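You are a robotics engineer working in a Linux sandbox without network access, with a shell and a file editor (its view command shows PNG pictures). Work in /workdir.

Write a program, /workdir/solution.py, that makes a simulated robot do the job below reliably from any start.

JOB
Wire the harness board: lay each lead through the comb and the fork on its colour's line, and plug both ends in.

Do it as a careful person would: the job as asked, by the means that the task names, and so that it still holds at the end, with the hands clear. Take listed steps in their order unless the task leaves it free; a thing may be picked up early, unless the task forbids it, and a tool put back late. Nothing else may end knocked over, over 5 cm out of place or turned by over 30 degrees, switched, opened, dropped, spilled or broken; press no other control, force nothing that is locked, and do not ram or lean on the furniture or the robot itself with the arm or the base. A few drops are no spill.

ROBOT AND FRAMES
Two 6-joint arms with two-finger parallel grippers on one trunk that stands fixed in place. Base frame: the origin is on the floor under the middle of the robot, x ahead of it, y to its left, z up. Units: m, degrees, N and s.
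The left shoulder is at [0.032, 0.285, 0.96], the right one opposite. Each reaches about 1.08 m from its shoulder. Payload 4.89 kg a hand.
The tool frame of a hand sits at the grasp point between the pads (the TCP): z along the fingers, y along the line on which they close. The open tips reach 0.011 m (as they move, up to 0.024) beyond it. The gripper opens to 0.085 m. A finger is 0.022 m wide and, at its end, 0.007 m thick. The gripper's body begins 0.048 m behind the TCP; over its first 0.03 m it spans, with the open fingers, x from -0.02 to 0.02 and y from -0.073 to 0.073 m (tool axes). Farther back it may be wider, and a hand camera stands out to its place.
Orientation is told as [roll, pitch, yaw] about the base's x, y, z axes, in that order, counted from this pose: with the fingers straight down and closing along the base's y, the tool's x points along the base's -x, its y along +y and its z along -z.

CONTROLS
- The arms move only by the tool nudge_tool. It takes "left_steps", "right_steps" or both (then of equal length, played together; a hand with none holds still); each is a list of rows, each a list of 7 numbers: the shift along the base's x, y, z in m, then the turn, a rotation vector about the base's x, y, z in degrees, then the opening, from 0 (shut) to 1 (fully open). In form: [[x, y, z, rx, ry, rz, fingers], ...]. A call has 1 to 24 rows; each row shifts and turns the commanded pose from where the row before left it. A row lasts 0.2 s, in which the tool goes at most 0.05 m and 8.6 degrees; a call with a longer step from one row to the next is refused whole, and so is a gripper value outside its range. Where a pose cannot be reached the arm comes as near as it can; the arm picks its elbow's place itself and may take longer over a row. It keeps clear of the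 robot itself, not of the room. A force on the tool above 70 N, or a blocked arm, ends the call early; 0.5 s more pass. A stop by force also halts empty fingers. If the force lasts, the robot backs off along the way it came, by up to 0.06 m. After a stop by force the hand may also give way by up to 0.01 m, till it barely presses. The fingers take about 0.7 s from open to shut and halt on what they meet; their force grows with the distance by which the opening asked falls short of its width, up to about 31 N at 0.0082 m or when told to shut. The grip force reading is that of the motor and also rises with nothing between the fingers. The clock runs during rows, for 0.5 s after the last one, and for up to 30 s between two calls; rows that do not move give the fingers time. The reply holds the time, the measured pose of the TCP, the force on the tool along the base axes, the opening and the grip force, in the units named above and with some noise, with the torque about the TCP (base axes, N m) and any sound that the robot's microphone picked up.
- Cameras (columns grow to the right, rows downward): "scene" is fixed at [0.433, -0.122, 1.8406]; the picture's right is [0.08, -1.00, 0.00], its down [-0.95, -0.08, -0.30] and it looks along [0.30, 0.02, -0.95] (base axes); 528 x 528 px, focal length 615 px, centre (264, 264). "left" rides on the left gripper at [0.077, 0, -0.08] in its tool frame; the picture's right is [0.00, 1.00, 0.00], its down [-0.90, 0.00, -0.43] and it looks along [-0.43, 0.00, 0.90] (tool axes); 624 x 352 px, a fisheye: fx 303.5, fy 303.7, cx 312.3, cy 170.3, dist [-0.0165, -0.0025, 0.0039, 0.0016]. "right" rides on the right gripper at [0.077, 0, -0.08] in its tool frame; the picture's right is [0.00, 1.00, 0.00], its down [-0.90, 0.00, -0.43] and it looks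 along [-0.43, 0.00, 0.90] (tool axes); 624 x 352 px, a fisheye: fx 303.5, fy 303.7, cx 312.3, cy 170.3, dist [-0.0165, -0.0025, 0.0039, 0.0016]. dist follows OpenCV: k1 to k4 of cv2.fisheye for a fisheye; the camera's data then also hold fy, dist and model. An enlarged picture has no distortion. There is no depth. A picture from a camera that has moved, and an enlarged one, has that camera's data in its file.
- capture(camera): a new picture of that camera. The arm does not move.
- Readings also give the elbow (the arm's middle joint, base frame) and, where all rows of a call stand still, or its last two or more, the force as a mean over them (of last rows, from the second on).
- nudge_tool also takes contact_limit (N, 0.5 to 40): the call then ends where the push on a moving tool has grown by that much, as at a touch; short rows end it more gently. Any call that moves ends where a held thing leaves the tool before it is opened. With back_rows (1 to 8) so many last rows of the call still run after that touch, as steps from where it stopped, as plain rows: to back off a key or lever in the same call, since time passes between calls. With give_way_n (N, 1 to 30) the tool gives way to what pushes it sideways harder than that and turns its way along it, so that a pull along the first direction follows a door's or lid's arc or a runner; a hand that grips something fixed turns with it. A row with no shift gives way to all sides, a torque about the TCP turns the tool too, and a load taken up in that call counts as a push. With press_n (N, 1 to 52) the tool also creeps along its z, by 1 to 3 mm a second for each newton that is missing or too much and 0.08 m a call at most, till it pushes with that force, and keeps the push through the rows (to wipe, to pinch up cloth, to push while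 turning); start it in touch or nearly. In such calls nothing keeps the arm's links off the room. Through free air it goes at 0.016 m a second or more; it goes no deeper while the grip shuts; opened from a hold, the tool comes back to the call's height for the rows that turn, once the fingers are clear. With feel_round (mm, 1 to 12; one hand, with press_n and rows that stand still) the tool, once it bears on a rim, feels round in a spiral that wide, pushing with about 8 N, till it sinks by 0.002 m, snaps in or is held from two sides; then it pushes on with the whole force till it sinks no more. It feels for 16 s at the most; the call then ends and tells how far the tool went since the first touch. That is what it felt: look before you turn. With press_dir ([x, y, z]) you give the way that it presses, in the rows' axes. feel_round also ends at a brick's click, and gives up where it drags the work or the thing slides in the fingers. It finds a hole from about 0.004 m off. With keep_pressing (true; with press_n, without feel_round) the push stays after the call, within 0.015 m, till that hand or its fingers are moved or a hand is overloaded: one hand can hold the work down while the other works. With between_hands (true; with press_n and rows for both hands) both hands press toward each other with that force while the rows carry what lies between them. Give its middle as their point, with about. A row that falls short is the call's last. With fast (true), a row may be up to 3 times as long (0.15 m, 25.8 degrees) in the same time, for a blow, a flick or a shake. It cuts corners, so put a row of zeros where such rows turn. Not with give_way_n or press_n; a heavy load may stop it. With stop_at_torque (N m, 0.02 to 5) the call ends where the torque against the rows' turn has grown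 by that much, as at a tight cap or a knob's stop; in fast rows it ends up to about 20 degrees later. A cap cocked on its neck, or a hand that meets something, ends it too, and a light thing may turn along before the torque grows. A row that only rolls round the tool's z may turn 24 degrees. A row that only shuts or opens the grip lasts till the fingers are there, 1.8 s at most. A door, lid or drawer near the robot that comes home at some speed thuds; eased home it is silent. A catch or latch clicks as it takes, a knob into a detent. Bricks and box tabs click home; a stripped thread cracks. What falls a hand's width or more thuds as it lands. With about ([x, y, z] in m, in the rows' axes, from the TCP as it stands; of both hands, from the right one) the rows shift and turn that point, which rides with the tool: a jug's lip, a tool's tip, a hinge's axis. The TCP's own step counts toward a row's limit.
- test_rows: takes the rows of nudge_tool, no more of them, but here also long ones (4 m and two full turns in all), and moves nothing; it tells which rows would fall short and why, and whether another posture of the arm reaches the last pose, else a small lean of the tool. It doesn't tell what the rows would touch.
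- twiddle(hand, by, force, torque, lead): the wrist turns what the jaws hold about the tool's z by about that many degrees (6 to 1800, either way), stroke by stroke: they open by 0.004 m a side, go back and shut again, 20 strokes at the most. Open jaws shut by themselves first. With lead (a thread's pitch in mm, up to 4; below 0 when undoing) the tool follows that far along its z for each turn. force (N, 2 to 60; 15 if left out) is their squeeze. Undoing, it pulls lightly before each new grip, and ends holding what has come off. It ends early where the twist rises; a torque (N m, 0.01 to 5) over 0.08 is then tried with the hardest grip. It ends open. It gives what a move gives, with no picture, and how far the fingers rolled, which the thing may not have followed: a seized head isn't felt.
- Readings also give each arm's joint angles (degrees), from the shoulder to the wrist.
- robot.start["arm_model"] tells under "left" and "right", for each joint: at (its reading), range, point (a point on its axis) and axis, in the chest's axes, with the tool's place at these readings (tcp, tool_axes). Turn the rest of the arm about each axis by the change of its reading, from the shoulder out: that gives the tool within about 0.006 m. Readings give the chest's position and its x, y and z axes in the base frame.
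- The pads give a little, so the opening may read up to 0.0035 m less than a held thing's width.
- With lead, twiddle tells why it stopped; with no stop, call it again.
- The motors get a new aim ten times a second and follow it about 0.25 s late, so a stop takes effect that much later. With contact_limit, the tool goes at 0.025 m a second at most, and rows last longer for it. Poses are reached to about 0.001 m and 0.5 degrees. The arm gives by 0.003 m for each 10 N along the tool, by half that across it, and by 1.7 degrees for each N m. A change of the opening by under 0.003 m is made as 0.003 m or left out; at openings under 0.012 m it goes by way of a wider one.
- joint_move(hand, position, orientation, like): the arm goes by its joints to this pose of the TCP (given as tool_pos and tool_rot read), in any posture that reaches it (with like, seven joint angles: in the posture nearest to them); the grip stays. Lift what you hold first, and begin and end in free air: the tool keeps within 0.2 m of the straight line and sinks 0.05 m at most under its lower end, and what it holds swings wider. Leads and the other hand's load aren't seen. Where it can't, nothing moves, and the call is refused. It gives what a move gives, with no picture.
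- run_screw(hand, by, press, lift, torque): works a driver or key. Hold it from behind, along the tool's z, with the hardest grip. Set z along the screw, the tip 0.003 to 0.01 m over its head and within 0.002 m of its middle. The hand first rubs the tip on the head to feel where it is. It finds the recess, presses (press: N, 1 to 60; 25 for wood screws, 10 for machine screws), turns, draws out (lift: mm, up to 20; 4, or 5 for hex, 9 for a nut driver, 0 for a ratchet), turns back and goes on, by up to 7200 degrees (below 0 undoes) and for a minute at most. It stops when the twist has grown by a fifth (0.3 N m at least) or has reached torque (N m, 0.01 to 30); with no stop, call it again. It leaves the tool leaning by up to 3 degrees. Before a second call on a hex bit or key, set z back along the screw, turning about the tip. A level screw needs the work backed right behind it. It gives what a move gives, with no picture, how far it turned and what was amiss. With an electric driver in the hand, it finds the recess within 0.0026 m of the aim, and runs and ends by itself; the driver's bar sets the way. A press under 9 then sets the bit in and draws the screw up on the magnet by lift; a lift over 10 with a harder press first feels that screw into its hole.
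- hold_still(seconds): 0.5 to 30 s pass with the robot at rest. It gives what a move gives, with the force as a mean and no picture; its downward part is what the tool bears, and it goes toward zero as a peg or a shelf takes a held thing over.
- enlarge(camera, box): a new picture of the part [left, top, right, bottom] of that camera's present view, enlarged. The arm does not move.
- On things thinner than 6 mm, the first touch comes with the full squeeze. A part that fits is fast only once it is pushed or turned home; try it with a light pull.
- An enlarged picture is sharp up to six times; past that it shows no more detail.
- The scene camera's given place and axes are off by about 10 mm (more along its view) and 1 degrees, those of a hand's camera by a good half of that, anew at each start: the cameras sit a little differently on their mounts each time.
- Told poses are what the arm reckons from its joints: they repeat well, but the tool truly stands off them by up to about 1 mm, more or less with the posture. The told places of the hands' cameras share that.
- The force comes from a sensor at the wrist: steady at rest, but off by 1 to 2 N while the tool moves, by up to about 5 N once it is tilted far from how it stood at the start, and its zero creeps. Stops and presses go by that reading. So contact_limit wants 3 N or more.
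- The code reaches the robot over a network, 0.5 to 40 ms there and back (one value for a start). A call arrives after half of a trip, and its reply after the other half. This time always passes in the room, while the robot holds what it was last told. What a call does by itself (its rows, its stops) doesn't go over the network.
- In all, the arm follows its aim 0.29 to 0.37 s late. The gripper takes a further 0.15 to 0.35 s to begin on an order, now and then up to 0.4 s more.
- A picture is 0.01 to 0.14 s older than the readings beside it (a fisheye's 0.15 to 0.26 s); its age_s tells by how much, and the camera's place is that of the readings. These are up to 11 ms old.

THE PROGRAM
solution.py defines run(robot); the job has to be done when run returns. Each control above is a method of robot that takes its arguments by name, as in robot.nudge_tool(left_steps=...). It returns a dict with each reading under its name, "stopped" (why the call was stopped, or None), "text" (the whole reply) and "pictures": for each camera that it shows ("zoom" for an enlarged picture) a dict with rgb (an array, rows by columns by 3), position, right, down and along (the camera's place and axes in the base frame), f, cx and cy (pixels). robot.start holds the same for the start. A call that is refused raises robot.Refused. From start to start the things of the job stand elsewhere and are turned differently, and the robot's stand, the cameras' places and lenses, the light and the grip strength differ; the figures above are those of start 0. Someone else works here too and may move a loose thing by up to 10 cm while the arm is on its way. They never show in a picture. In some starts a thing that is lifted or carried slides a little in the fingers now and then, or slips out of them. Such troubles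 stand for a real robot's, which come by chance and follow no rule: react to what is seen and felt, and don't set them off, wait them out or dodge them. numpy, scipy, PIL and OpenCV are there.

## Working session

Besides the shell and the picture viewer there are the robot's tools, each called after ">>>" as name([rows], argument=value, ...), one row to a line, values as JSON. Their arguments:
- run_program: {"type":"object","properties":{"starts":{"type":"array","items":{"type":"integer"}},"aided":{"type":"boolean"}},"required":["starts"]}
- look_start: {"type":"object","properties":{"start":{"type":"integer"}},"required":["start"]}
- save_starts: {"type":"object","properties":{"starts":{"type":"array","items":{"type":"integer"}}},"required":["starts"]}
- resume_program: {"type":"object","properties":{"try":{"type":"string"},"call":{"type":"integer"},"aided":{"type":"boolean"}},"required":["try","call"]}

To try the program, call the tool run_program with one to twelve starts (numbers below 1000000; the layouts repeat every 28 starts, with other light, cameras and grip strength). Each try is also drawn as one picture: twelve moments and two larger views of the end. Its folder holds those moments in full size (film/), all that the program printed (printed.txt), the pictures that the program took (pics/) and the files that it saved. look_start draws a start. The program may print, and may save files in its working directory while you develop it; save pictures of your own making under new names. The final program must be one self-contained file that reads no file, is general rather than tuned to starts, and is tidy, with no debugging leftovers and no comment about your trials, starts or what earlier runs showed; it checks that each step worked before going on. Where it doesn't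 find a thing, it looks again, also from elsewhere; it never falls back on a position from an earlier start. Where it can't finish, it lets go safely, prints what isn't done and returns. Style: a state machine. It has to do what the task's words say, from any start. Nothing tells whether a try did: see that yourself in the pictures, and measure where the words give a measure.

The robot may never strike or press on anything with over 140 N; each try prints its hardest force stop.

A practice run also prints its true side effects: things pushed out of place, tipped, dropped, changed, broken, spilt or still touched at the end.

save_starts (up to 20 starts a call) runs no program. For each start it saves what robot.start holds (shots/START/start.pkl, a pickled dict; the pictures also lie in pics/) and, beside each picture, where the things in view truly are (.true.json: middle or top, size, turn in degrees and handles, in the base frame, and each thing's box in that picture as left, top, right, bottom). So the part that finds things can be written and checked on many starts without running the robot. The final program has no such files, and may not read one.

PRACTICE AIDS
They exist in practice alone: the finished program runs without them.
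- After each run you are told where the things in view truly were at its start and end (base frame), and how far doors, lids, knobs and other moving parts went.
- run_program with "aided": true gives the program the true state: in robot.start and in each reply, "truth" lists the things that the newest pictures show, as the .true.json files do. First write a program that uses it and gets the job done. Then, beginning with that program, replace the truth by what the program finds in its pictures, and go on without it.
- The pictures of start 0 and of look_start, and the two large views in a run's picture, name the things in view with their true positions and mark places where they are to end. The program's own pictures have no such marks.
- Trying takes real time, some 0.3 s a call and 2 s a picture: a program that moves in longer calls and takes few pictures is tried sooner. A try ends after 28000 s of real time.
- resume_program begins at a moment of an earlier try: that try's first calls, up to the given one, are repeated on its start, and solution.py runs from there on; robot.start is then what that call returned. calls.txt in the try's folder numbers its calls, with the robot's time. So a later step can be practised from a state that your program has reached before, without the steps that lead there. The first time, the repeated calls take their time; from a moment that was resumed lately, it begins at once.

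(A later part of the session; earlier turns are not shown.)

View /workdir/view/m0.png

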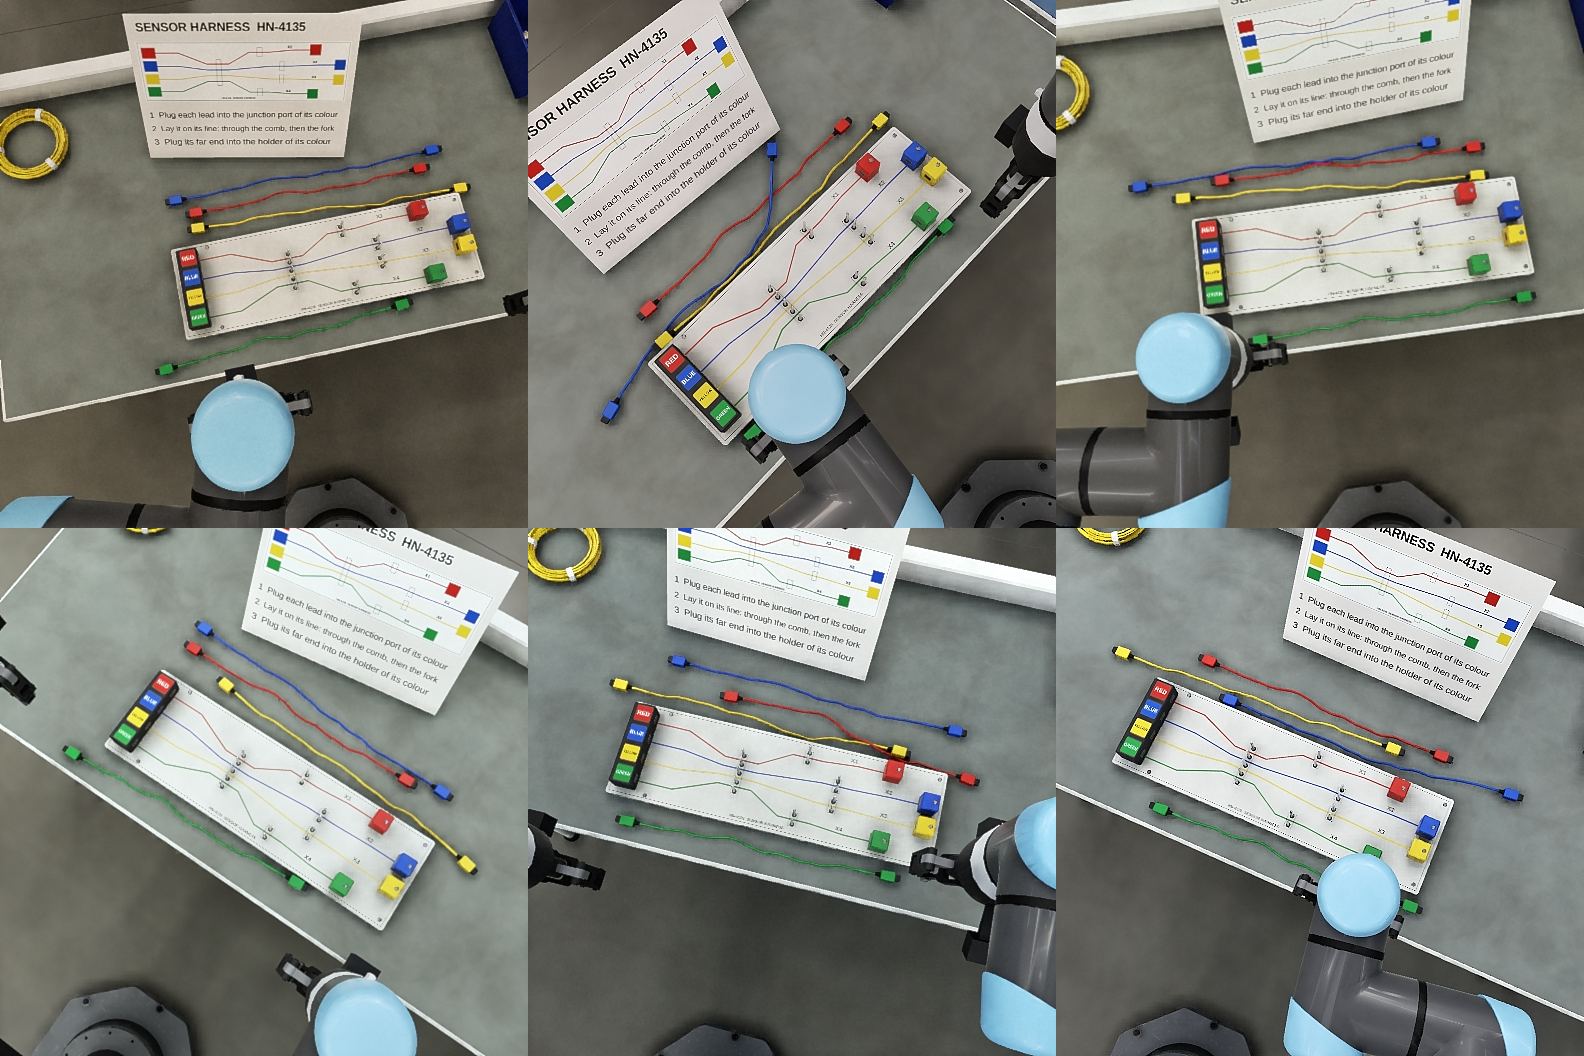

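View /workdir/view/m1.png

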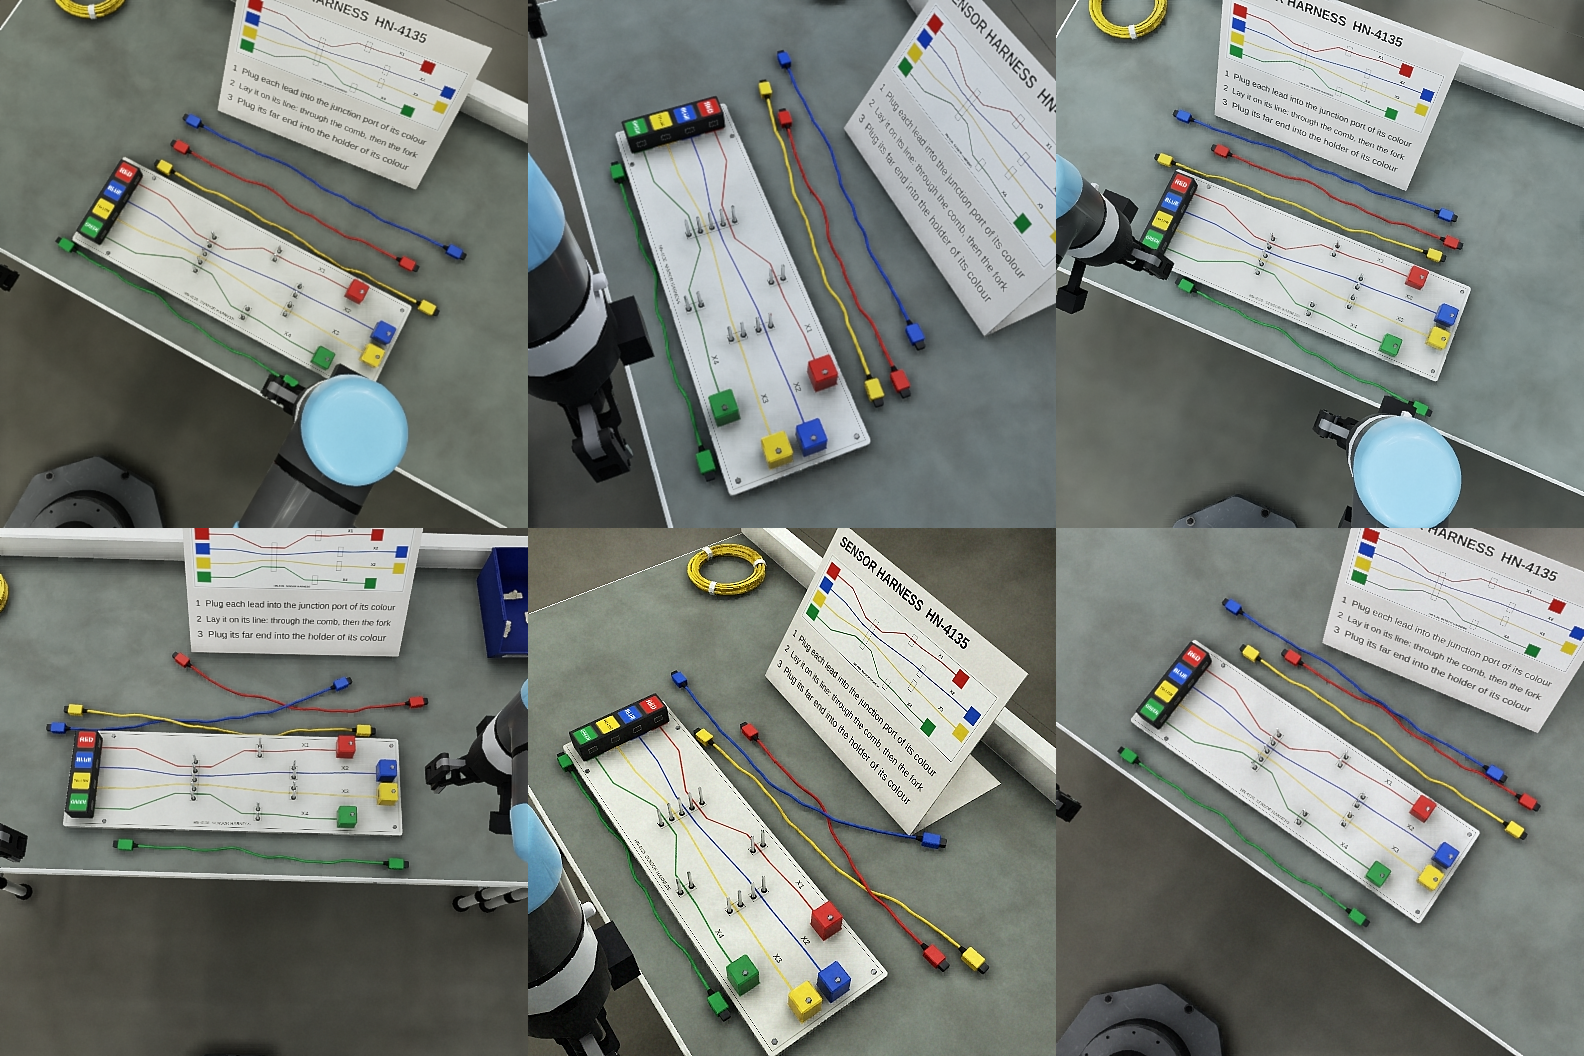

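View /workdir/view/m2.png

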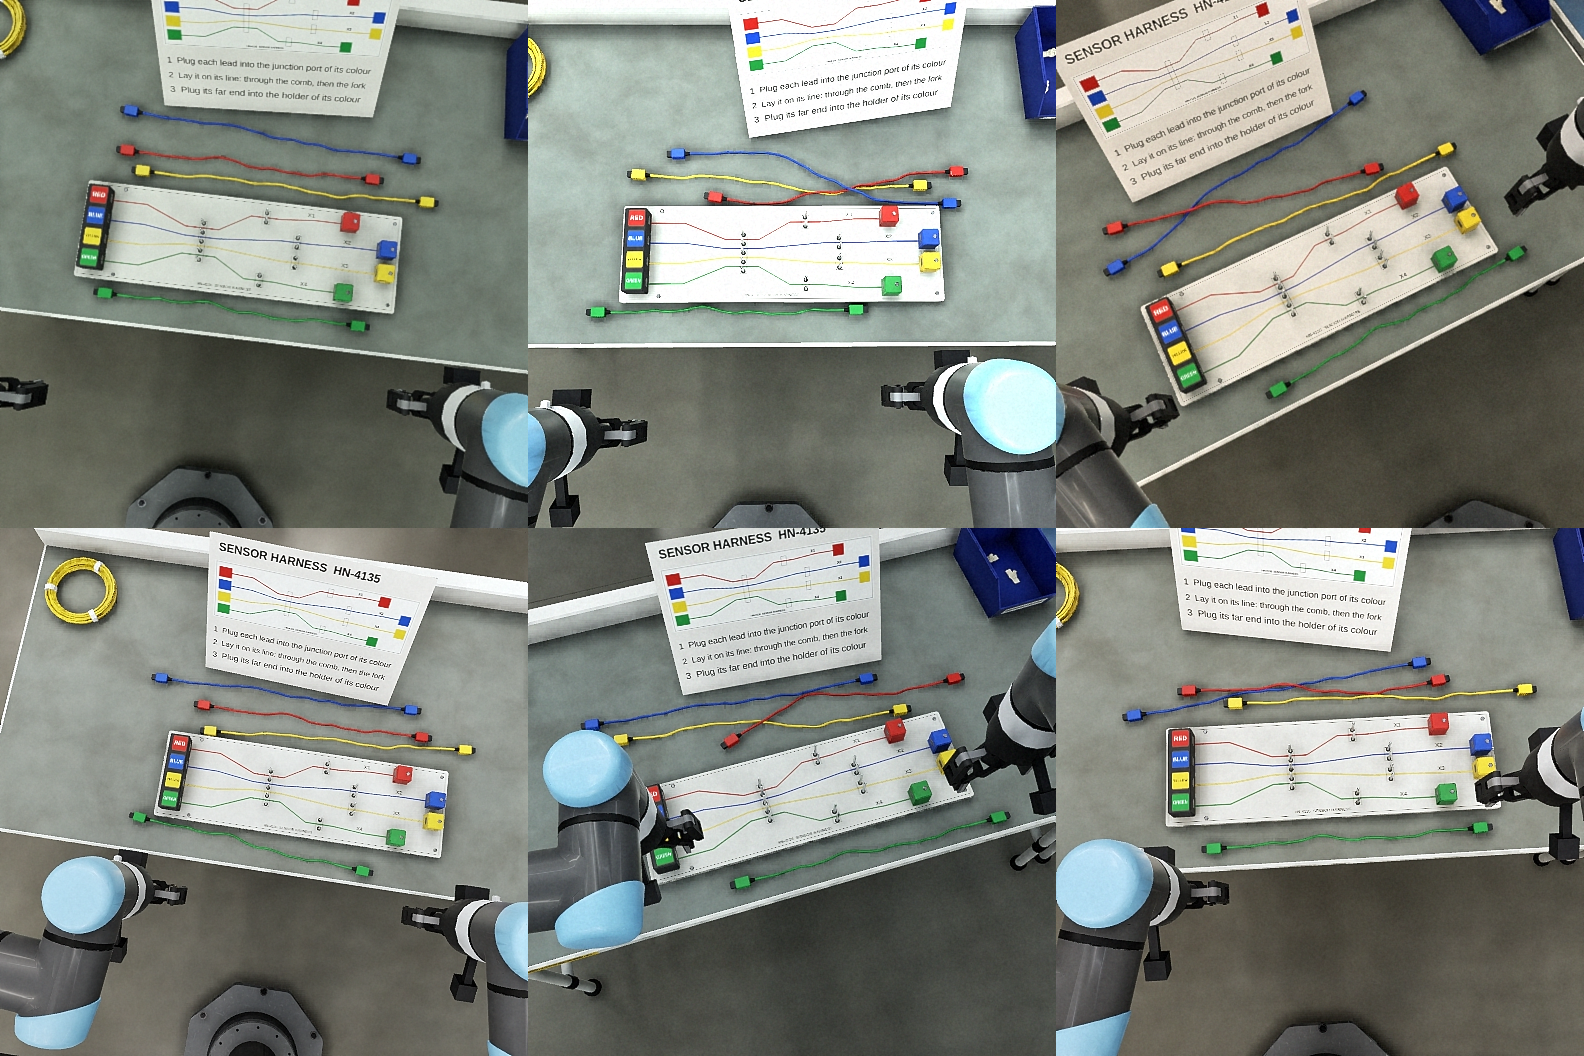

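```bash
mkdir -p /workdir/dev; cd /workdir; cat > dev/base.py <<'EOF'
import math, pickle, time, os
import numpy as np
import cv2
from scipy.spatial.transform import Rotation as Rot
R0 = np.diag([-1.0, 1.0, -1.0])
def rpy(r,p,y): return Rot.from_euler('xyz',[r,p,y],degrees=True).as_matrix()@R0
class Bot:
    def __init__(s, robot):
        s.r=robot; s.last=robot.start; s.n=0; s.log=[]
        s.open={h:min(1,s.last[h+'_finger_gap']/0.085) for h in ('left','right')}
    def pose(s,h):
        return np.array(s.last[h+'_tool_pos']), rpy(*s.last[h+'_tool_rot'])
    def rows(s,h,p,R,o,n=None,step=0.045):
        p0,Ra=s.pose(h)
        d=np.array(p)-p0; rv=Rot.from_matrix(R@Ra.T).as_rotvec(degrees=True)
        k=max(1,math.ceil(np.linalg.norm(d)/step),math.ceil(np.linalg.norm(rv)/8))
        if n: k=n
        return [list(map(float,list(d/k)+list(rv/k)+[o])) for _ in range(k)]
    def move(s,step=0.045,kw={},**t):
        for h in t:
            if len(t[h])>2: s.open[h]=t[h][2]
        n=max(len(s.rows(h,t[h][0],t[h][1],s.open[h],step=step)) for h in t)
        rows={h+'_steps':s.rows(h,t[h][0],t[h][1],s.open[h],n) for h in t}
        for i in range(0,n,24):
            s.last=s.r.nudge_tool(**{k:v[i:i+24] for k,v in rows.items()},**kw)
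            if s.last['stopped']: print('stopped',s.last['stopped']); break
        return s.last
    def grip(s,h,o):
        s.open[h]=o
        s.last=s.r.nudge_tool(**{h+'_steps':[[0,0,0,0,0,0,o]]*2})
        return s.last
    def save(s,name,rep):
        pickle.dump(rep,open(name+'.pkl','wb'))
    def cap(s,c,name):
        rep=s.r.capture(camera=c); s.save(name,dict(rep,prev={k:v for k,v in s.last.items() if k!='pictures'})); return rep
    def zoom(s,c,box,name):
        rep=s.r.enlarge(camera=c,box=box); s.save(name,dict(rep,prev={k:v for k,v in s.last.items() if k!='pictures'})); return rep
EOF
cat > dev/e1.py <<'EOF'
def run(robot):
    print(os.getcwd(), os.listdir('.'))
    b=Bot(robot)
    t=time.time()
    r=b.move(left=([0.55,0.5,1.05],rpy(0,0,90)),right=([0.55,-0.5,1.05],rpy(0,0,-90)))
    print(r['text'], list(r.keys()), list(r['pictures'].keys()), time.time()-t)
    t=time.time()
    r=b.cap('scene','s0'); print(r['text'], list(r.keys()), time.time()-t)
    t=time.time()
    r=b.zoom('scene',[70,190,200,320],'z0'); print(r['text'], list(r.keys()),{k:(v if k!='rgb' else v.shape) for k,v in r['pictures']['zoom'].items()}, time.time()-t)
    r=b.zoom('scene',[60,100,460,380],'z1'); print({k:(v if k!='rgb' else v.shape) for k,v in r['pictures']['zoom'].items()})
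    b.move(left=([0.80,0.20,0.86],rpy(0,0,90)),right=([0.78,-0.25,0.86],rpy(0,0,-90)))
    b.cap('left','l0'); b.cap('right','r0')
    r=b.zoom('left',[212,70,412,270],'lz0'); print(r['text'],{k:(v if k!='rgb' else v.shape) for k,v in r['pictures']['zoom'].items()})
    r=b.zoom('left',[0,0,624,352],'lz1'); print(r['text'],{k:(v if k!='rgb' else v.shape) for k,v in r['pictures']['zoom'].items()})
    b.move(left=([0.80,0.17,0.82],rpy(30,0,0)@R0@rpy(0,0,90)),right=([0.78,-0.27,0.82],rpy(-30,0,0)@R0@rpy(0,0,-90)))
    b.cap('left','l1'); b.cap('right','r1')
    b.zoom('left',[162,50,462,300],'lz2'); b.zoom('right',[162,50,462,300],'rz2')
    b.move(right=([0.6,-0.45,1.0],rpy(0,0,-90)))
    b.move(left=([0.80,0.0,0.82],rpy(30,0,0)@R0@rpy(0,0,90)))
    b.cap('left','l2'); b.zoom('left',[162,50,462,300],'lz3')
    b.move(left=([0.644,0.103,0.80],rpy(0,0,0)))
    b.cap('left','l3'); b.zoom('left',[232,120,392,280],'lz4')
    print(b.last['text'])
EOF
cat dev/base.py dev/e1.py > solution.py
```

```text
(no output)
```

>>> run_program(starts=[0], aided=true)

```text
start 0: the program ran to its end; ended at 15 s after 21 calls; force stops 0; side effects: none; picture: runs/003_start0/film.png
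truly, at the start (base frame, m): sensor lead middle [0.958, -0.18, 0.744]; lead plug middle [0.927, 0.054, 0.748], turned 20.0 degrees; lead plug middle [0.937, -0.42, 0.747], turned 179.0 degrees; sensor lead middle [1.015, 0.033, 0.743]; lead plug middle [1.041, 0.313, 0.747], turned -5.0 degrees; lead plug middle [0.988, -0.248, 0.747], turned 175.0 degrees; sensor lead middle [0.947, -0.013, 0.743]; lead plug middle [0.99, 0.263, 0.747], turned -8.0 degrees; lead plug middle [0.899, -0.289, 0.747], turned 174.0 degrees; sensor lead middle [0.637, -0.141, 0.743]; lead plug middle [0.644, 0.103, 0.747], turned -2.0 degrees; lead plug middle [0.63, -0.385, 0.747], turned 178.0 degrees
truly, at the end (base frame, m): sensor lead middle [0.958, -0.18, 0.744]; lead plug middle [0.927, 0.054, 0.748], turned 20.0 degrees; lead plug middle [0.937, -0.42, 0.747], turned 179.0 degrees; sensor lead middle [1.015, 0.033, 0.743]; lead plug middle [1.041, 0.313, 0.747], turned -5.0 degrees; lead plug middle [0.988, -0.248, 0.747], turned 175.0 degrees; sensor lead middle [0.947, -0.013, 0.743]; lead plug middle [0.99, 0.263, 0.747], turned -8.0 degrees; lead plug middle [0.899, -0.289, 0.747], turned 174.0 degrees; sensor lead middle [0.637, -0.141, 0.743]; lead plug middle [0.644, 0.103, 0.747], turned -2.0 degrees; lead plug middle [0.63, -0.385, 0.747], turned 178.0 degrees
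elbow', 'right_tool_pos', 'right_tool_rot', 'right_wrist_force', 'right_wrist_torque', 'right_finger_gap', 'right_grip_force', 'right_joint angles', 'right_elbow', "left joints allow a turn about the tool's z of", "right joints allow a turn about the tool's z of", 'chest position', 'chest axes', 'truth', 'pictures'] [] 3.078855514526367
taken ['stopped', 'text', 'taken', 'truth', 'pictures'] 0.963874340057373
4.06 times; it has an f, cx and cy of its own ['stopped', 'text', '4.06 times; it has an f, cx and cy of its own', 'truth', 'pictures'] {'position': array([ 0.433 , -0.122 ,  1.8406]), 'right': array([ 0.0793, -0.9968,  0.    ]), 'down': array([-0.95  , -0.0756, -0.303 ]), 'along': array([ 0.302,  0.024, -0.953]), 'f': 2496.4, 'cx': 787.9, 'cy': 300.6, 'age_s': 0.02, 'rgb': (528, 528, 3)} 0.8831644058227539
{'position': array([ 0.433 , -0.122 ,  1.8406]), 'right': array([ 0.0793, -0.9968,  0.    ]), 'down': array([-0.95  , -0.0756, -0.303 ]), 'along': array([ 0.302,  0.024, -0.953]), 'f': 811.3, 'cx': 269.3, 'cy': 295.7, 'age_s': 0.027, 'rgb': (528, 528, 3)}
2.88 times; it has an f, cx and cy of its own {'position': array([0.801 , 0.1219, 0.9386]), 'right': array([-1.e+00,  4.e-04,  4.e-04]), 'down': array([5.000e-04, 9.004e-01, 4.350e-01]), 'along': array([-2.000e-04,  4.350e-01, -9.004e-01]), 'f': 873.5, 'cx': 312.8, 'cy': 313.0, 'age_s': 0.216, 'rgb': (624, 624, 3)}
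0.48 times; it has an f, cx and cy of its own {'position': array([0.801 , 0.1218, 0.9387]), 'right': array([-1.e+00,  4.e-04, -1.e-04]), 'down': array([3.000e-04, 9.005e-01, 4.348e-01]), 'along': array([ 3.000e-04,  4.348e-01, -9.005e-01]), 'f': 145.5, 'cx': 311.8, 'cy': 311.8, 'age_s': 0.199, 'rgb': (624, 624, 3)}
clock: 14.9
left_tool_pos: [0.6448, 0.1033, 0.8]
left_tool_rot: [-0.1, 0.0, 0.2]
left_wrist_force: [0.1, 0.3, -0.2]
left_wrist_torque: [-0.02, 0.02, 0.01]
left_finger_gap: 0.0853
left_grip_force: 0.1
left_joint angles: [16.8, 37.0, 0.0, 94.0, 131.1, 89.9, 17.0]
left_elbow: [0.3028, 0.3389, 1.299]
right_tool_pos: [0.5995, -0.4505, 0.9999]
right_tool_rot: [0.1, -0.2, -89.7]
right_wrist_force: [-0.5, 0.7, 0.7]
right_wrist_torque: [-0.05, -0.05, 0.0]
right_finger_gap: 0.0853
right_grip_force: 0.0
right_joint angles: [-17.5, 7.7, 0.0, 103.2, 111.0, 90.1, 72.2]
right_elbow: [0.1161, -0.43, 1.381]
left joints allow a turn about the tool's z of: [190.0, -150.0]
chest position: [0.0001, 0.0001, 0.96]
chest axes: [[1.0, 0.0001, -0.0001], [-0.0001, 1.0, -0.0001], [0.0001, 0.0001, 1.0]]
```

```bash
cd /workdir; ls runs/003_start0 runs/003_start0/*/; cat runs/003_start0/printed.txt | head -50; cat runs/003_start0/calls.txt
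```

```text
runs/003_start0:
calls.txt
film
film.png
l0.pkl
l1.pkl
l2.pkl
l3.pkl
lz0.pkl
lz1.pkl
lz2.pkl
lz3.pkl
lz4.pkl
pics
printed.txt
r0.pkl
r1.pkl
rz2.pkl
s0.pkl
solution.py
z0.pkl
z1.pkl

runs/003_start0/film/:
00_0s.png
01_0s.png
02_3s.png
03_3s.png
04_3s.png
05_10s.png
06_10s.png
07_15s.png
08_15s.png
09_15s.png
10_15s.png
11_15s.png

runs/003_start0/pics/:
000_left.json
000_left.png
000_right.json
000_right.png
000_scene.json
000_scene.png
002_scene.json
002_scene.png
003_zoom.json
003_zoom.png
004_zoom.json
004_zoom.png
006_left.json
006_left.png
007_right.json
007_right.png
008_zoom.json
008_zoom.png
009_zoom.json
009_zoom.png
011_left.json
011_left.png
012_right.json
012_right.png
013_zoom.json
013_zoom.png
014_zoom.json
014_zoom.png
018_left.json
018_left.png
019_zoom.json
019_zoom.png
021_left.json
021_left.png
023_zoom.json
023_zoom.png
/workdir/runs/003_start0 ['.link', 'solution.py', 'printed.txt', 'pics']
clock: 3.1
left_tool_pos: [0.5494, 0.5, 1.05]
left_tool_rot: [0.0, 0.3, 90.2]
left_wrist_force: [0.0, 0.1, -0.1]
left_wrist_torque: [0.01, -0.02, 0.0]
left_finger_gap: 0.0853
left_grip_force: 0.0
left_joint angles: [-25.1, -0.5, 0.0, 104.1, 103.6, 89.7, 65.0]
left_elbow: [0.0599, 0.4118, 1.3849]
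right_tool_pos: [0.5505, -0.5003, 1.0501]
right_tool_rot: [-0.2, 0.2, -89.8]
right_wrist_force: [-0.3, 0.0, 0.2]
right_wrist_torque: [0.0, -0.03, -0.03]
right_finger_gap: 0.0853
right_grip_force: 0.1
right_joint angles: [-25.0, -0.2, 0.0, 103.8, 103.3, 89.9, 64.8]
right_elbow: [0.062, -0.4132, 1.3851]
left joints allow a turn about the tool's z of: [240.0, -110.0]
right joints allow a turn about the tool's z of: [110.0, -240.0]
chest position: [0.0, 0.0, 0.96]
chest axes: [[1.0, 0.0, 0.0], [0.0, 1.0, 0.0], [0.0, 0.0, 1.0]] ['stopped', 'text', 'clock', 'left_tool_pos', 'left_tool_rot', 'left_wrist_force', 'left_wrist_torque', 'left_finger_gap', 'left_grip_force', 'left_joint angles', 'left_elbow', 'right_tool_pos', 'right_tool_rot', 'right_wrist_force', 'right_wrist_torque', 'right_finger_gap', 'right_grip_force', 'right_joint angles', 'right_elbow', "left joints allow a turn about the tool's z of", "right joints allow a turn about the tool's z of", 'chest position', 'chest axes', 'truth', 'pictures'] [] 3.078855514526367
taken ['stopped', 'text', 'taken', 'truth', 'pictures'] 0.963874340057373
4.06 times; it has an f, cx and cy of its own ['stopped', 'text', '4.06 times; it has an f, cx and cy of its own', 'truth', 'pictures'] {'position': array([ 0.433 , -0.122 ,  1.8406]), 'right': array([ 0.0793, -0.9968,  0.    ]), 'down': array([-0.95  , -0.0756, -0.303 ]), 'along': array([ 0.302,  0.024, -0.953]), 'f': 2496.4, 'cx': 787.9, 'cy': 300.6, 'age_s': 0.02, 'rgb': (528, 528, 3)} 0.8831644058227539
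{'position': array([ 0.433 , -0.122 ,  1.8406]), 'right': array([ 0.0793, -0.9968,  0.    ]), 'down': array([-0.95  , -0.0756, -0.303 ]), 'along': array([ 0.302,  0.024, -0.953]), 'f': 811.3, 'cx': 269.3, 'cy': 295.7, 'age_s': 0.027, 'rgb': (528, 528, 3)}
2.88 times; it has an f, cx and cy of its own {'position': array([0.801 , 0.1219, 0.9386]), 'right': array([-1.e+00,  4.e-04,  4.e-04]), 'down': array([5.000e-04, 9.004e-01, 4.350e-01]), 'along': array([-2.000e-04,  4.350e-01, -9.004e-01]), 'f': 873.5, 'cx': 312.8, 'cy': 313.0, 'age_s': 0.216, 'rgb': (624, 624, 3)}
0.48 times; it has an f, cx and cy of its own {'position': array([0.801 , 0.1218, 0.9387]), 'right': array([-1.e+00,  4.e-04, -1.e-04]), 'down': array([3.000e-04, 9.005e-01, 4.348e-01]), 'along': array([ 3.000e-04,  4.348e-01, -9.005e-01]), 'f': 145.5, 'cx': 311.8, 'cy': 311.8, 'age_s': 0.199, 'rgb': (624, 624, 3)}
clock: 14.9
left_tool_pos: [0.6448, 0.1033, 0.8]
left_tool_rot: [-0.1, 0.0, 0.2]
left_wrist_force: [0.1, 0.3, -0.2]
left_wrist_torque: [-0.02, 0.02, 0.01]
left_finger_gap: 0.0853
left_grip_force: 0.1
left_joint angles: [16.8, 37.0, 0.0, 94.0, 131.1, 89.9, 17.0]
left_elbow: [0.3028, 0.3389, 1.299]
right_tool_pos: [0.5995, -0.4505, 0.9999]
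right_tool_rot: [0.1, -0.2, -89.7]
right_wrist_force: [-0.5, 0.7, 0.7]
right_wrist_torque: [-0.05, -0.05, 0.0]
right_finger_gap: 0.0853
right_grip_force: 0.0
right_joint angles: [-17.5, 7.7, 0.0, 103.2, 111.0, 90.1, 72.2]
right_elbow: [0.1161, -0.43, 1.381]
left joints allow a turn about the tool's z of: [190.0, -150.0]
chest position: [0.0001, 0.0001, 0.96]
chest axes: [[1.0, 0.0001, -0.0001], [-0.0001, 1.0, -0.0001], [0.0001, 0.0001, 1.0]]
1 3.1 s nudge_tool
2 3.2 s capture
3 3.2 s enlarge
4 3.3 s enlarge
5 6.0 s nudge_tool
6 6.0 s capture
7 6.0 s capture
8 6.1 s enlarge
9 6.2 s enlarge
10 7.7 s nudge_tool
11 7.7 s capture
12 7.7 s capture
13 7.8 s enlarge
14 7.8 s enlarge
15 10.0 s nudge_tool
16 11.7 s nudge_tool
17 11.8 s capture
18 11.8 s enlarge
19 14.9 s nudge_tool
20 15.0 s capture
21 15.0 s enlarge
```

View /workdir/runs/003_start0/film.png

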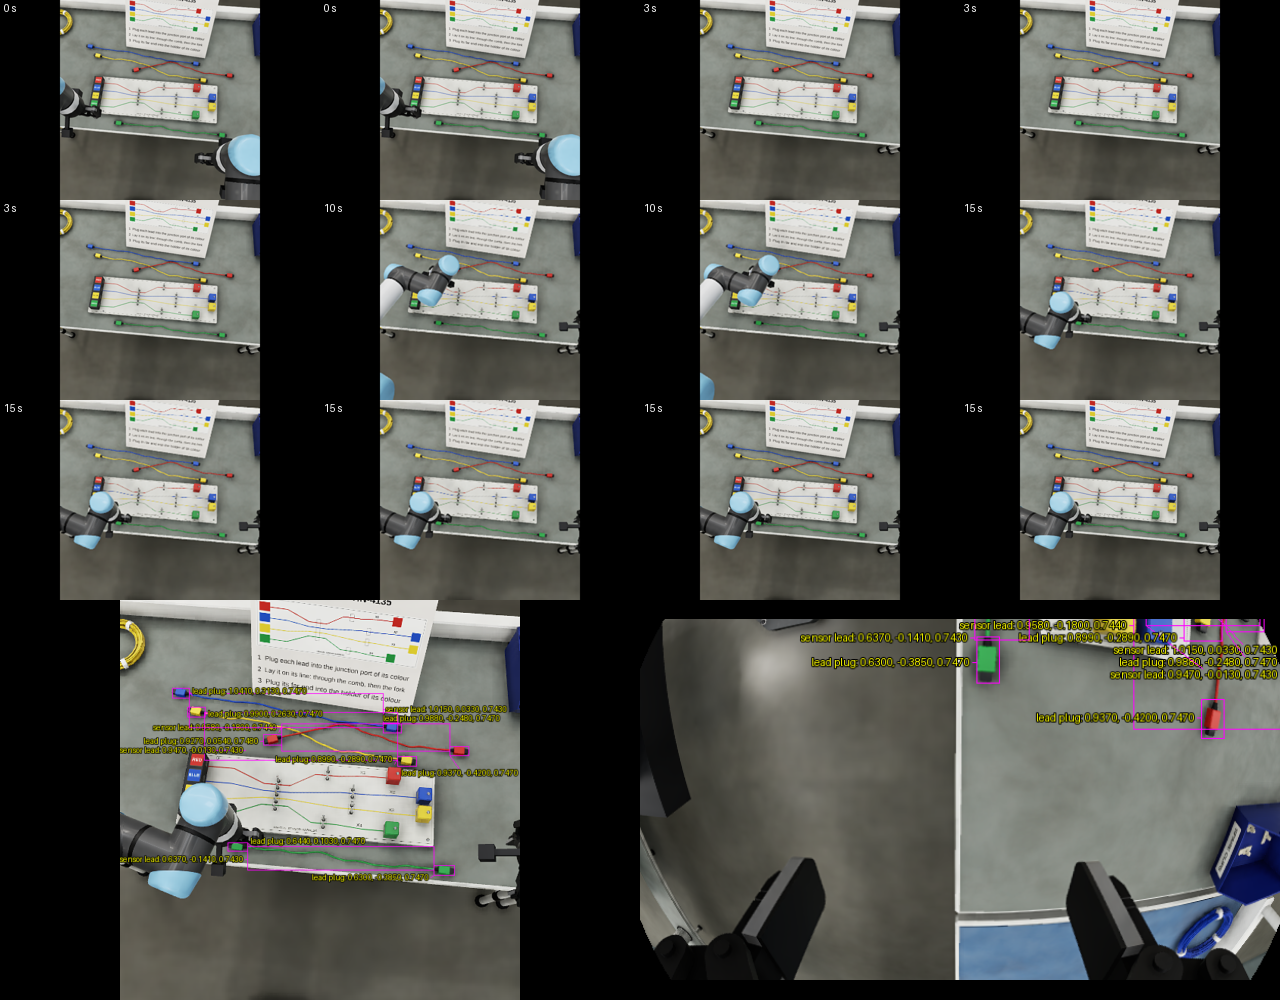

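```bash
cd /workdir; cat > dev/mont.py <<'EOF'
import sys, cv2, numpy as np
def mont(ims, cols=3, w=None):
    ims=[cv2.imread(f) if isinstance(f,str) else f for f in ims]
    if w: ims=[cv2.resize(i,(w,int(i.shape[0]*w/i.shape[1])),interpolation=cv2.INTER_AREA) for i in ims]
    W=max(i.shape[1] for i in ims); rows=[]
    for k in range(0,len(ims),cols):
        g=ims[k:k+cols]; H=max(i.shape[0] for i in g)
        row=np.zeros((H,W*cols,3),np.uint8)
        for j,i in enumerate(g): row[:i.shape[0],j*W:j*W+i.shape[1]]=i
        rows.append(row)
    return np.vstack(rows)
if __name__=='__main__':
    out=sys.argv[1]; cols=int(sys.argv[2]); w=int(sys.argv[3]) or None
    cv2.imwrite(out,mont(sys.argv[4:],cols,w))
EOF
P=runs/003_start0/pics; python3 dev/mont.py view/a.png 3 0 $P/008_zoom.png $P/013_zoom.png $P/014_zoom.png $P/019_zoom.png $P/023_zoom.png $P/004_zoom.png
```

```text
(no output)
```

View /workdir/view/a.png

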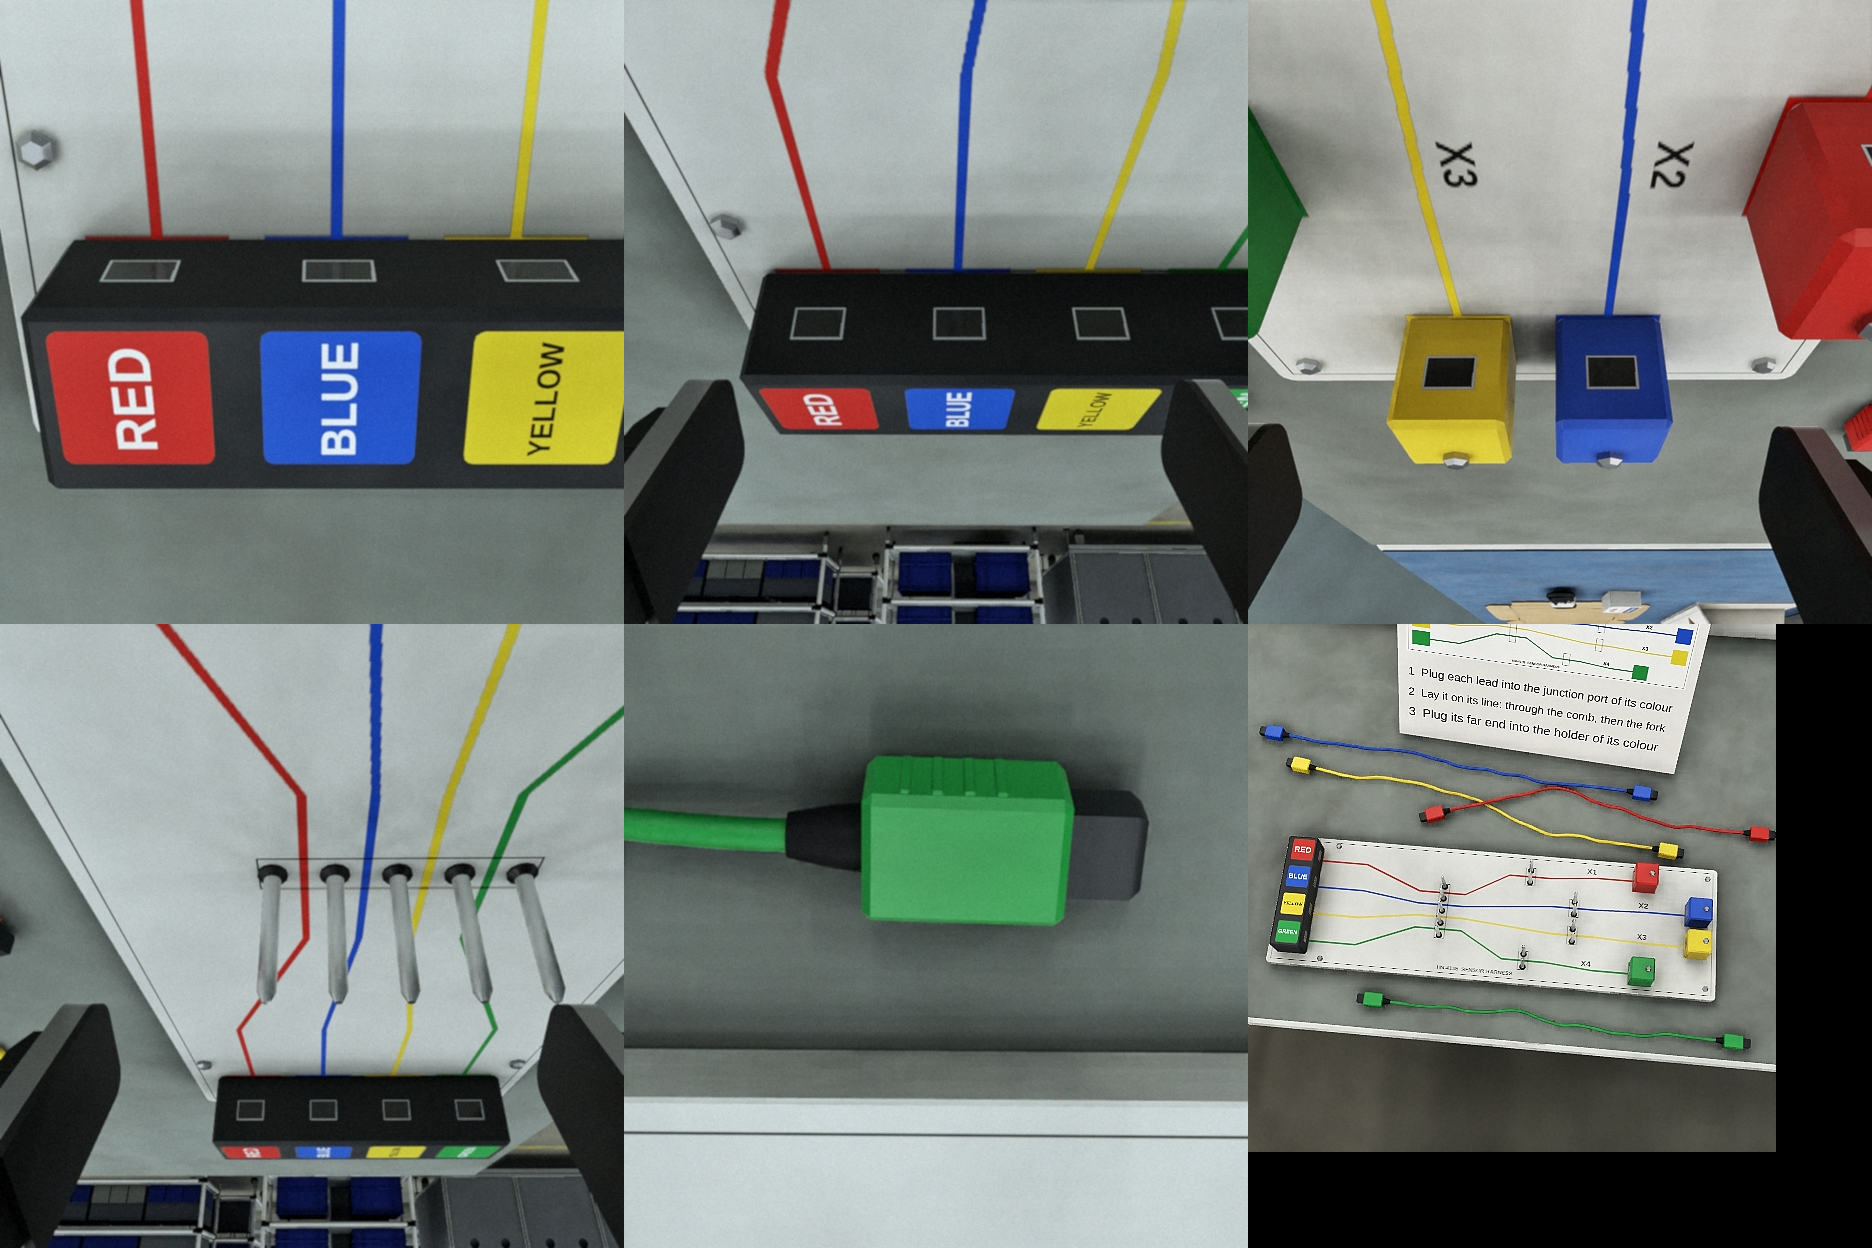

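```bash
cd /workdir; cat > dev/e2.py <<'EOF'
def ori(yaw,tilt=0):
    # tilt>0: the camera looks more level
    return rpy(0,0,yaw)@Rot.from_euler('y',-tilt,degrees=True).as_matrix()
def campose(target,yaw,tilt,dist):
    R=ori(yaw,tilt); along=R@np.array([-0.4305,0,0.9026])
    return np.array(target)-along*dist-R@np.array([0.077,0,-0.08]),R
def run(robot):
    b=Bot(robot)
    b.move(left=([0.55,0.5,1.05],rpy(0,0,90)),right=([0.55,-0.5,1.05],rpy(0,0,-90)))
    b.zoom('scene',[70,180,260,340],'s0'); b.zoom('scene',[240,180,430,340],'s1')
    k=0
    for tgt,yaw,tilt,dist in [([0.79,0.2,0.76],90,0,0.22),([0.79,0.2,0.76],90,25,0.22),([0.79,0.17,0.76],0,0,0.24),([0.79,0.17,0.76],-80,0,0.24),([0.79,0.17,0.76],170,-15,0.24),([0.79,0.17,0.76],90,-25,0.26),
                              ([0.78,0.02,0.76],90,-25,0.26),([0.78,0.02,0.76],0,25,0.24),([0.78,-0.13,0.76],0,-25,0.26),([0.78,-0.1,0.76],0,25,0.24),([0.78,-0.1,0.76],60,20,0.24)]:
        p,R=campose(tgt,yaw,tilt,dist); r=b.move(left=(p,R)); print(np.round(p,3),r['left_tool_pos'],r['left_tool_rot'])
        b.zoom('left',[152,10,472,330],'l%d'%k); k+=1
    b.move(left=([0.55,0.5,1.05],rpy(0,0,90)))
    k=0
    for tgt,yaw,tilt,dist in [([0.77,-0.28,0.76],-90,0,0.22),([0.77,-0.28,0.76],-90,25,0.24),([0.77,-0.26,0.76],0,0,0.24),([0.77,-0.26,0.76],80,0,0.24),([0.77,-0.26,0.76],-170,-15,0.24),([0.77,-0.26,0.76],-90,-25,0.26),
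                              ([0.78,-0.13,0.76],-90,-25,0.26),([0.78,-0.13,0.76],-60,20,0.24),([0.78,0.0,0.76],0,10,0.24)]:
        p,R=campose(tgt,yaw,tilt,dist); r=b.move(right=(p,R)); print(np.round(p,3),r['right_tool_pos'],r['right_tool_rot'])
        b.zoom('right',[152,10,472,330],'r%d'%k); k+=1
    k=0
    b.move(right=([0.63,-0.385,0.9],rpy(0,0,0)))
    for yaw,tilt,dist in [(0,-25,0.17),(0,25,0.17),(45,20,0.17),(80,25,0.17),(-45,20,0.17),(-90,0,0.17),(-90,25,0.17)]:
        p,R=campose([0.63,-0.385,0.747],yaw,tilt,dist); r=b.move(right=(p,R)); print(np.round(p,3),r['right_tool_pos'],r['right_tool_rot'])
        b.zoom('right',[252,110,372,230],'p%d'%k); k+=1
EOF
cat dev/base.py dev/e2.py > solution.py
```

```text
(no output)
```

>>> run_program(starts=[0])

```text
start 0: the program ran to its end; ended at 66 s after 59 calls; force stops 0; side effects: none; picture: runs/004_start0/film.png
truly, at the start (base frame, m): sensor lead middle [0.958, -0.18, 0.744]; lead plug middle [0.927, 0.054, 0.748], turned 20.0 degrees; lead plug middle [0.937, -0.42, 0.747], turned 179.0 degrees; sensor lead middle [1.015, 0.033, 0.743]; lead plug middle [1.041, 0.313, 0.747], turned -5.0 degrees; lead plug middle [0.988, -0.248, 0.747], turned 175.0 degrees; sensor lead middle [0.947, -0.013, 0.743]; lead plug middle [0.99, 0.263, 0.747], turned -8.0 degrees; lead plug middle [0.899, -0.289, 0.747], turned 174.0 degrees; sensor lead middle [0.637, -0.141, 0.743]; lead plug middle [0.644, 0.103, 0.747], turned -2.0 degrees; lead plug middle [0.63, -0.385, 0.747], turned 178.0 degrees
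truly, at the end (base frame, m): sensor lead middle [0.958, -0.18, 0.744]; lead plug middle [0.927, 0.054, 0.748], turned 20.0 degrees; lead plug middle [0.937, -0.42, 0.747], turned 179.0 degrees; sensor lead middle [1.015, 0.033, 0.743]; lead plug middle [1.041, 0.313, 0.747], turned -5.0 degrees; lead plug middle [0.988, -0.248, 0.747], turned 175.0 degrees; sensor lead middle [0.947, -0.013, 0.743]; lead plug middle [0.99, 0.263, 0.747], turned -8.0 degrees; lead plug middle [0.899, -0.289, 0.747], turned 174.0 degrees; sensor lead middle [0.637, -0.141, 0.743]; lead plug middle [0.644, 0.103, 0.747], turned -2.0 degrees; lead plug middle [0.63, -0.385, 0.747], turned 178.0 degrees; wiring chart middle [1.138, -0.093, 0.873], turned -95.0 degrees
[0.79  0.182 0.879] [0.7906, 0.1817, 0.8797] [0.1, -0.4, 90.0]
[0.79  0.134 0.86 ] [0.7902, 0.1338, 0.8592] [0.0, -24.7, 89.8]
[0.764 0.17  0.897] [0.7641, 0.1701, 0.8973] [-0.1, -0.1, -0.1]
[0.785 0.196 0.897] [0.785, 0.196, 0.8957] [0.3, -0.2, -79.8]
[0.78  0.172 0.899] [0.7817, 0.1727, 0.8982] [0.6, 14.6, 175.9]
[0.79  0.204 0.915] [0.7806, 0.1715, 0.8982] [0.6, 14.6, 176.0]
[0.78  0.054 0.915] [0.7804, 0.1707, 0.8982] [0.5, 14.9, 175.6]
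[0.698 0.02  0.873] [0.7806, 0.1695, 0.8987] [0.5, 14.9, 175.6]
[ 0.814 -0.13   0.915] [0.7809, 0.1676, 0.8988] [0.5, 14.9, 175.6]
[ 0.698 -0.1    0.873] [0.7799, 0.1643, 0.8986] [0.0, 14.8, 175.0]
[ 0.744 -0.162  0.879] [0.779, 0.1612, 0.8985] [-0.5, 14.7, 174.4]
[ 0.77  -0.262  0.879] [0.77, -0.2633, 0.8795] [0.1, -0.2, -90.1]
[ 0.77  -0.198  0.873] [0.7695, -0.1984, 0.873] [0.4, -24.8, -90.3]
[ 0.744 -0.26   0.897] [0.7437, -0.2595, 0.8964] [-0.1, -0.1, 0.0]
[ 0.765 -0.286  0.897] [0.7663, -0.2856, 0.8956] [0.1, -0.2, 80.0]
[ 0.76  -0.262  0.899] [0.7609, -0.2616, 0.8984] [-1.4, 13.8, 177.2]
[ 0.77  -0.294  0.915] [0.7606, -0.2608, 0.8986] [-1.4, 13.8, 177.1]
[ 0.78  -0.164  0.915] [0.7606, -0.2599, 0.8986] [-1.4, 13.8, 177.1]
[ 0.744 -0.068  0.879] [0.7603, -0.2568, 0.8984] [-1.4, 13.7, 177.6]
[0.73 0.   0.89] [0.731, 0.0008, 0.8896] [0.1, -9.9, 0.1]
[ 0.664 -0.385  0.812] [0.6649, -0.3846, 0.8123] [-0.3, 25.2, -0.1]
[ 0.602 -0.385  0.815] [0.6024, -0.3856, 0.8151] [0.2, -24.8, -0.2]
[ 0.615 -0.4    0.817] [0.6155, -0.4001, 0.8174] [0.1, -20.1, 45.0]
[ 0.625 -0.412  0.815] [0.6246, -0.4127, 0.8159] [0.0, -24.9, 80.1]
[ 0.615 -0.37   0.817] [0.6152, -0.3687, 0.817] [0.0, -20.1, -45.0]
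[ 0.63  -0.389  0.82 ] [0.6302, -0.3892, 0.8204] [-0.1, -0.1, -90.0]
[ 0.63  -0.357  0.815] [0.6302, -0.3576, 0.8155] [0.2, -24.8, -90.3]
```

```bash
cd /workdir; cat > dev/show.py <<'EOF'
import sys, pickle, cv2, numpy as np
sys.path.insert(0,'/workdir/dev')
from mont import mont
def pic(f):
    d=pickle.load(open(f,'rb')); return list(d['pictures'].values())[0]
if __name__=='__main__':
    out=sys.argv[1]; cols=int(sys.argv[2]); w=int(sys.argv[3]) or None
    cv2.imwrite(out,mont([pic(f)['rgb'][...,::-1].copy() for f in sys.argv[4:]],cols,w))
EOF
cd runs/004_start0; python3 ../../dev/show.py ../../view/a.png 4 480 l0.pkl l1.pkl l2.pkl l3.pkl r0.pkl r1.pkl r2.pkl r3.pkl r8.pkl l4.pkl s0.pkl s1.pkl;  python3 ../../dev/show.py ../../view/b.png 4 480 p?.pkl
```

```text
(no output)
```

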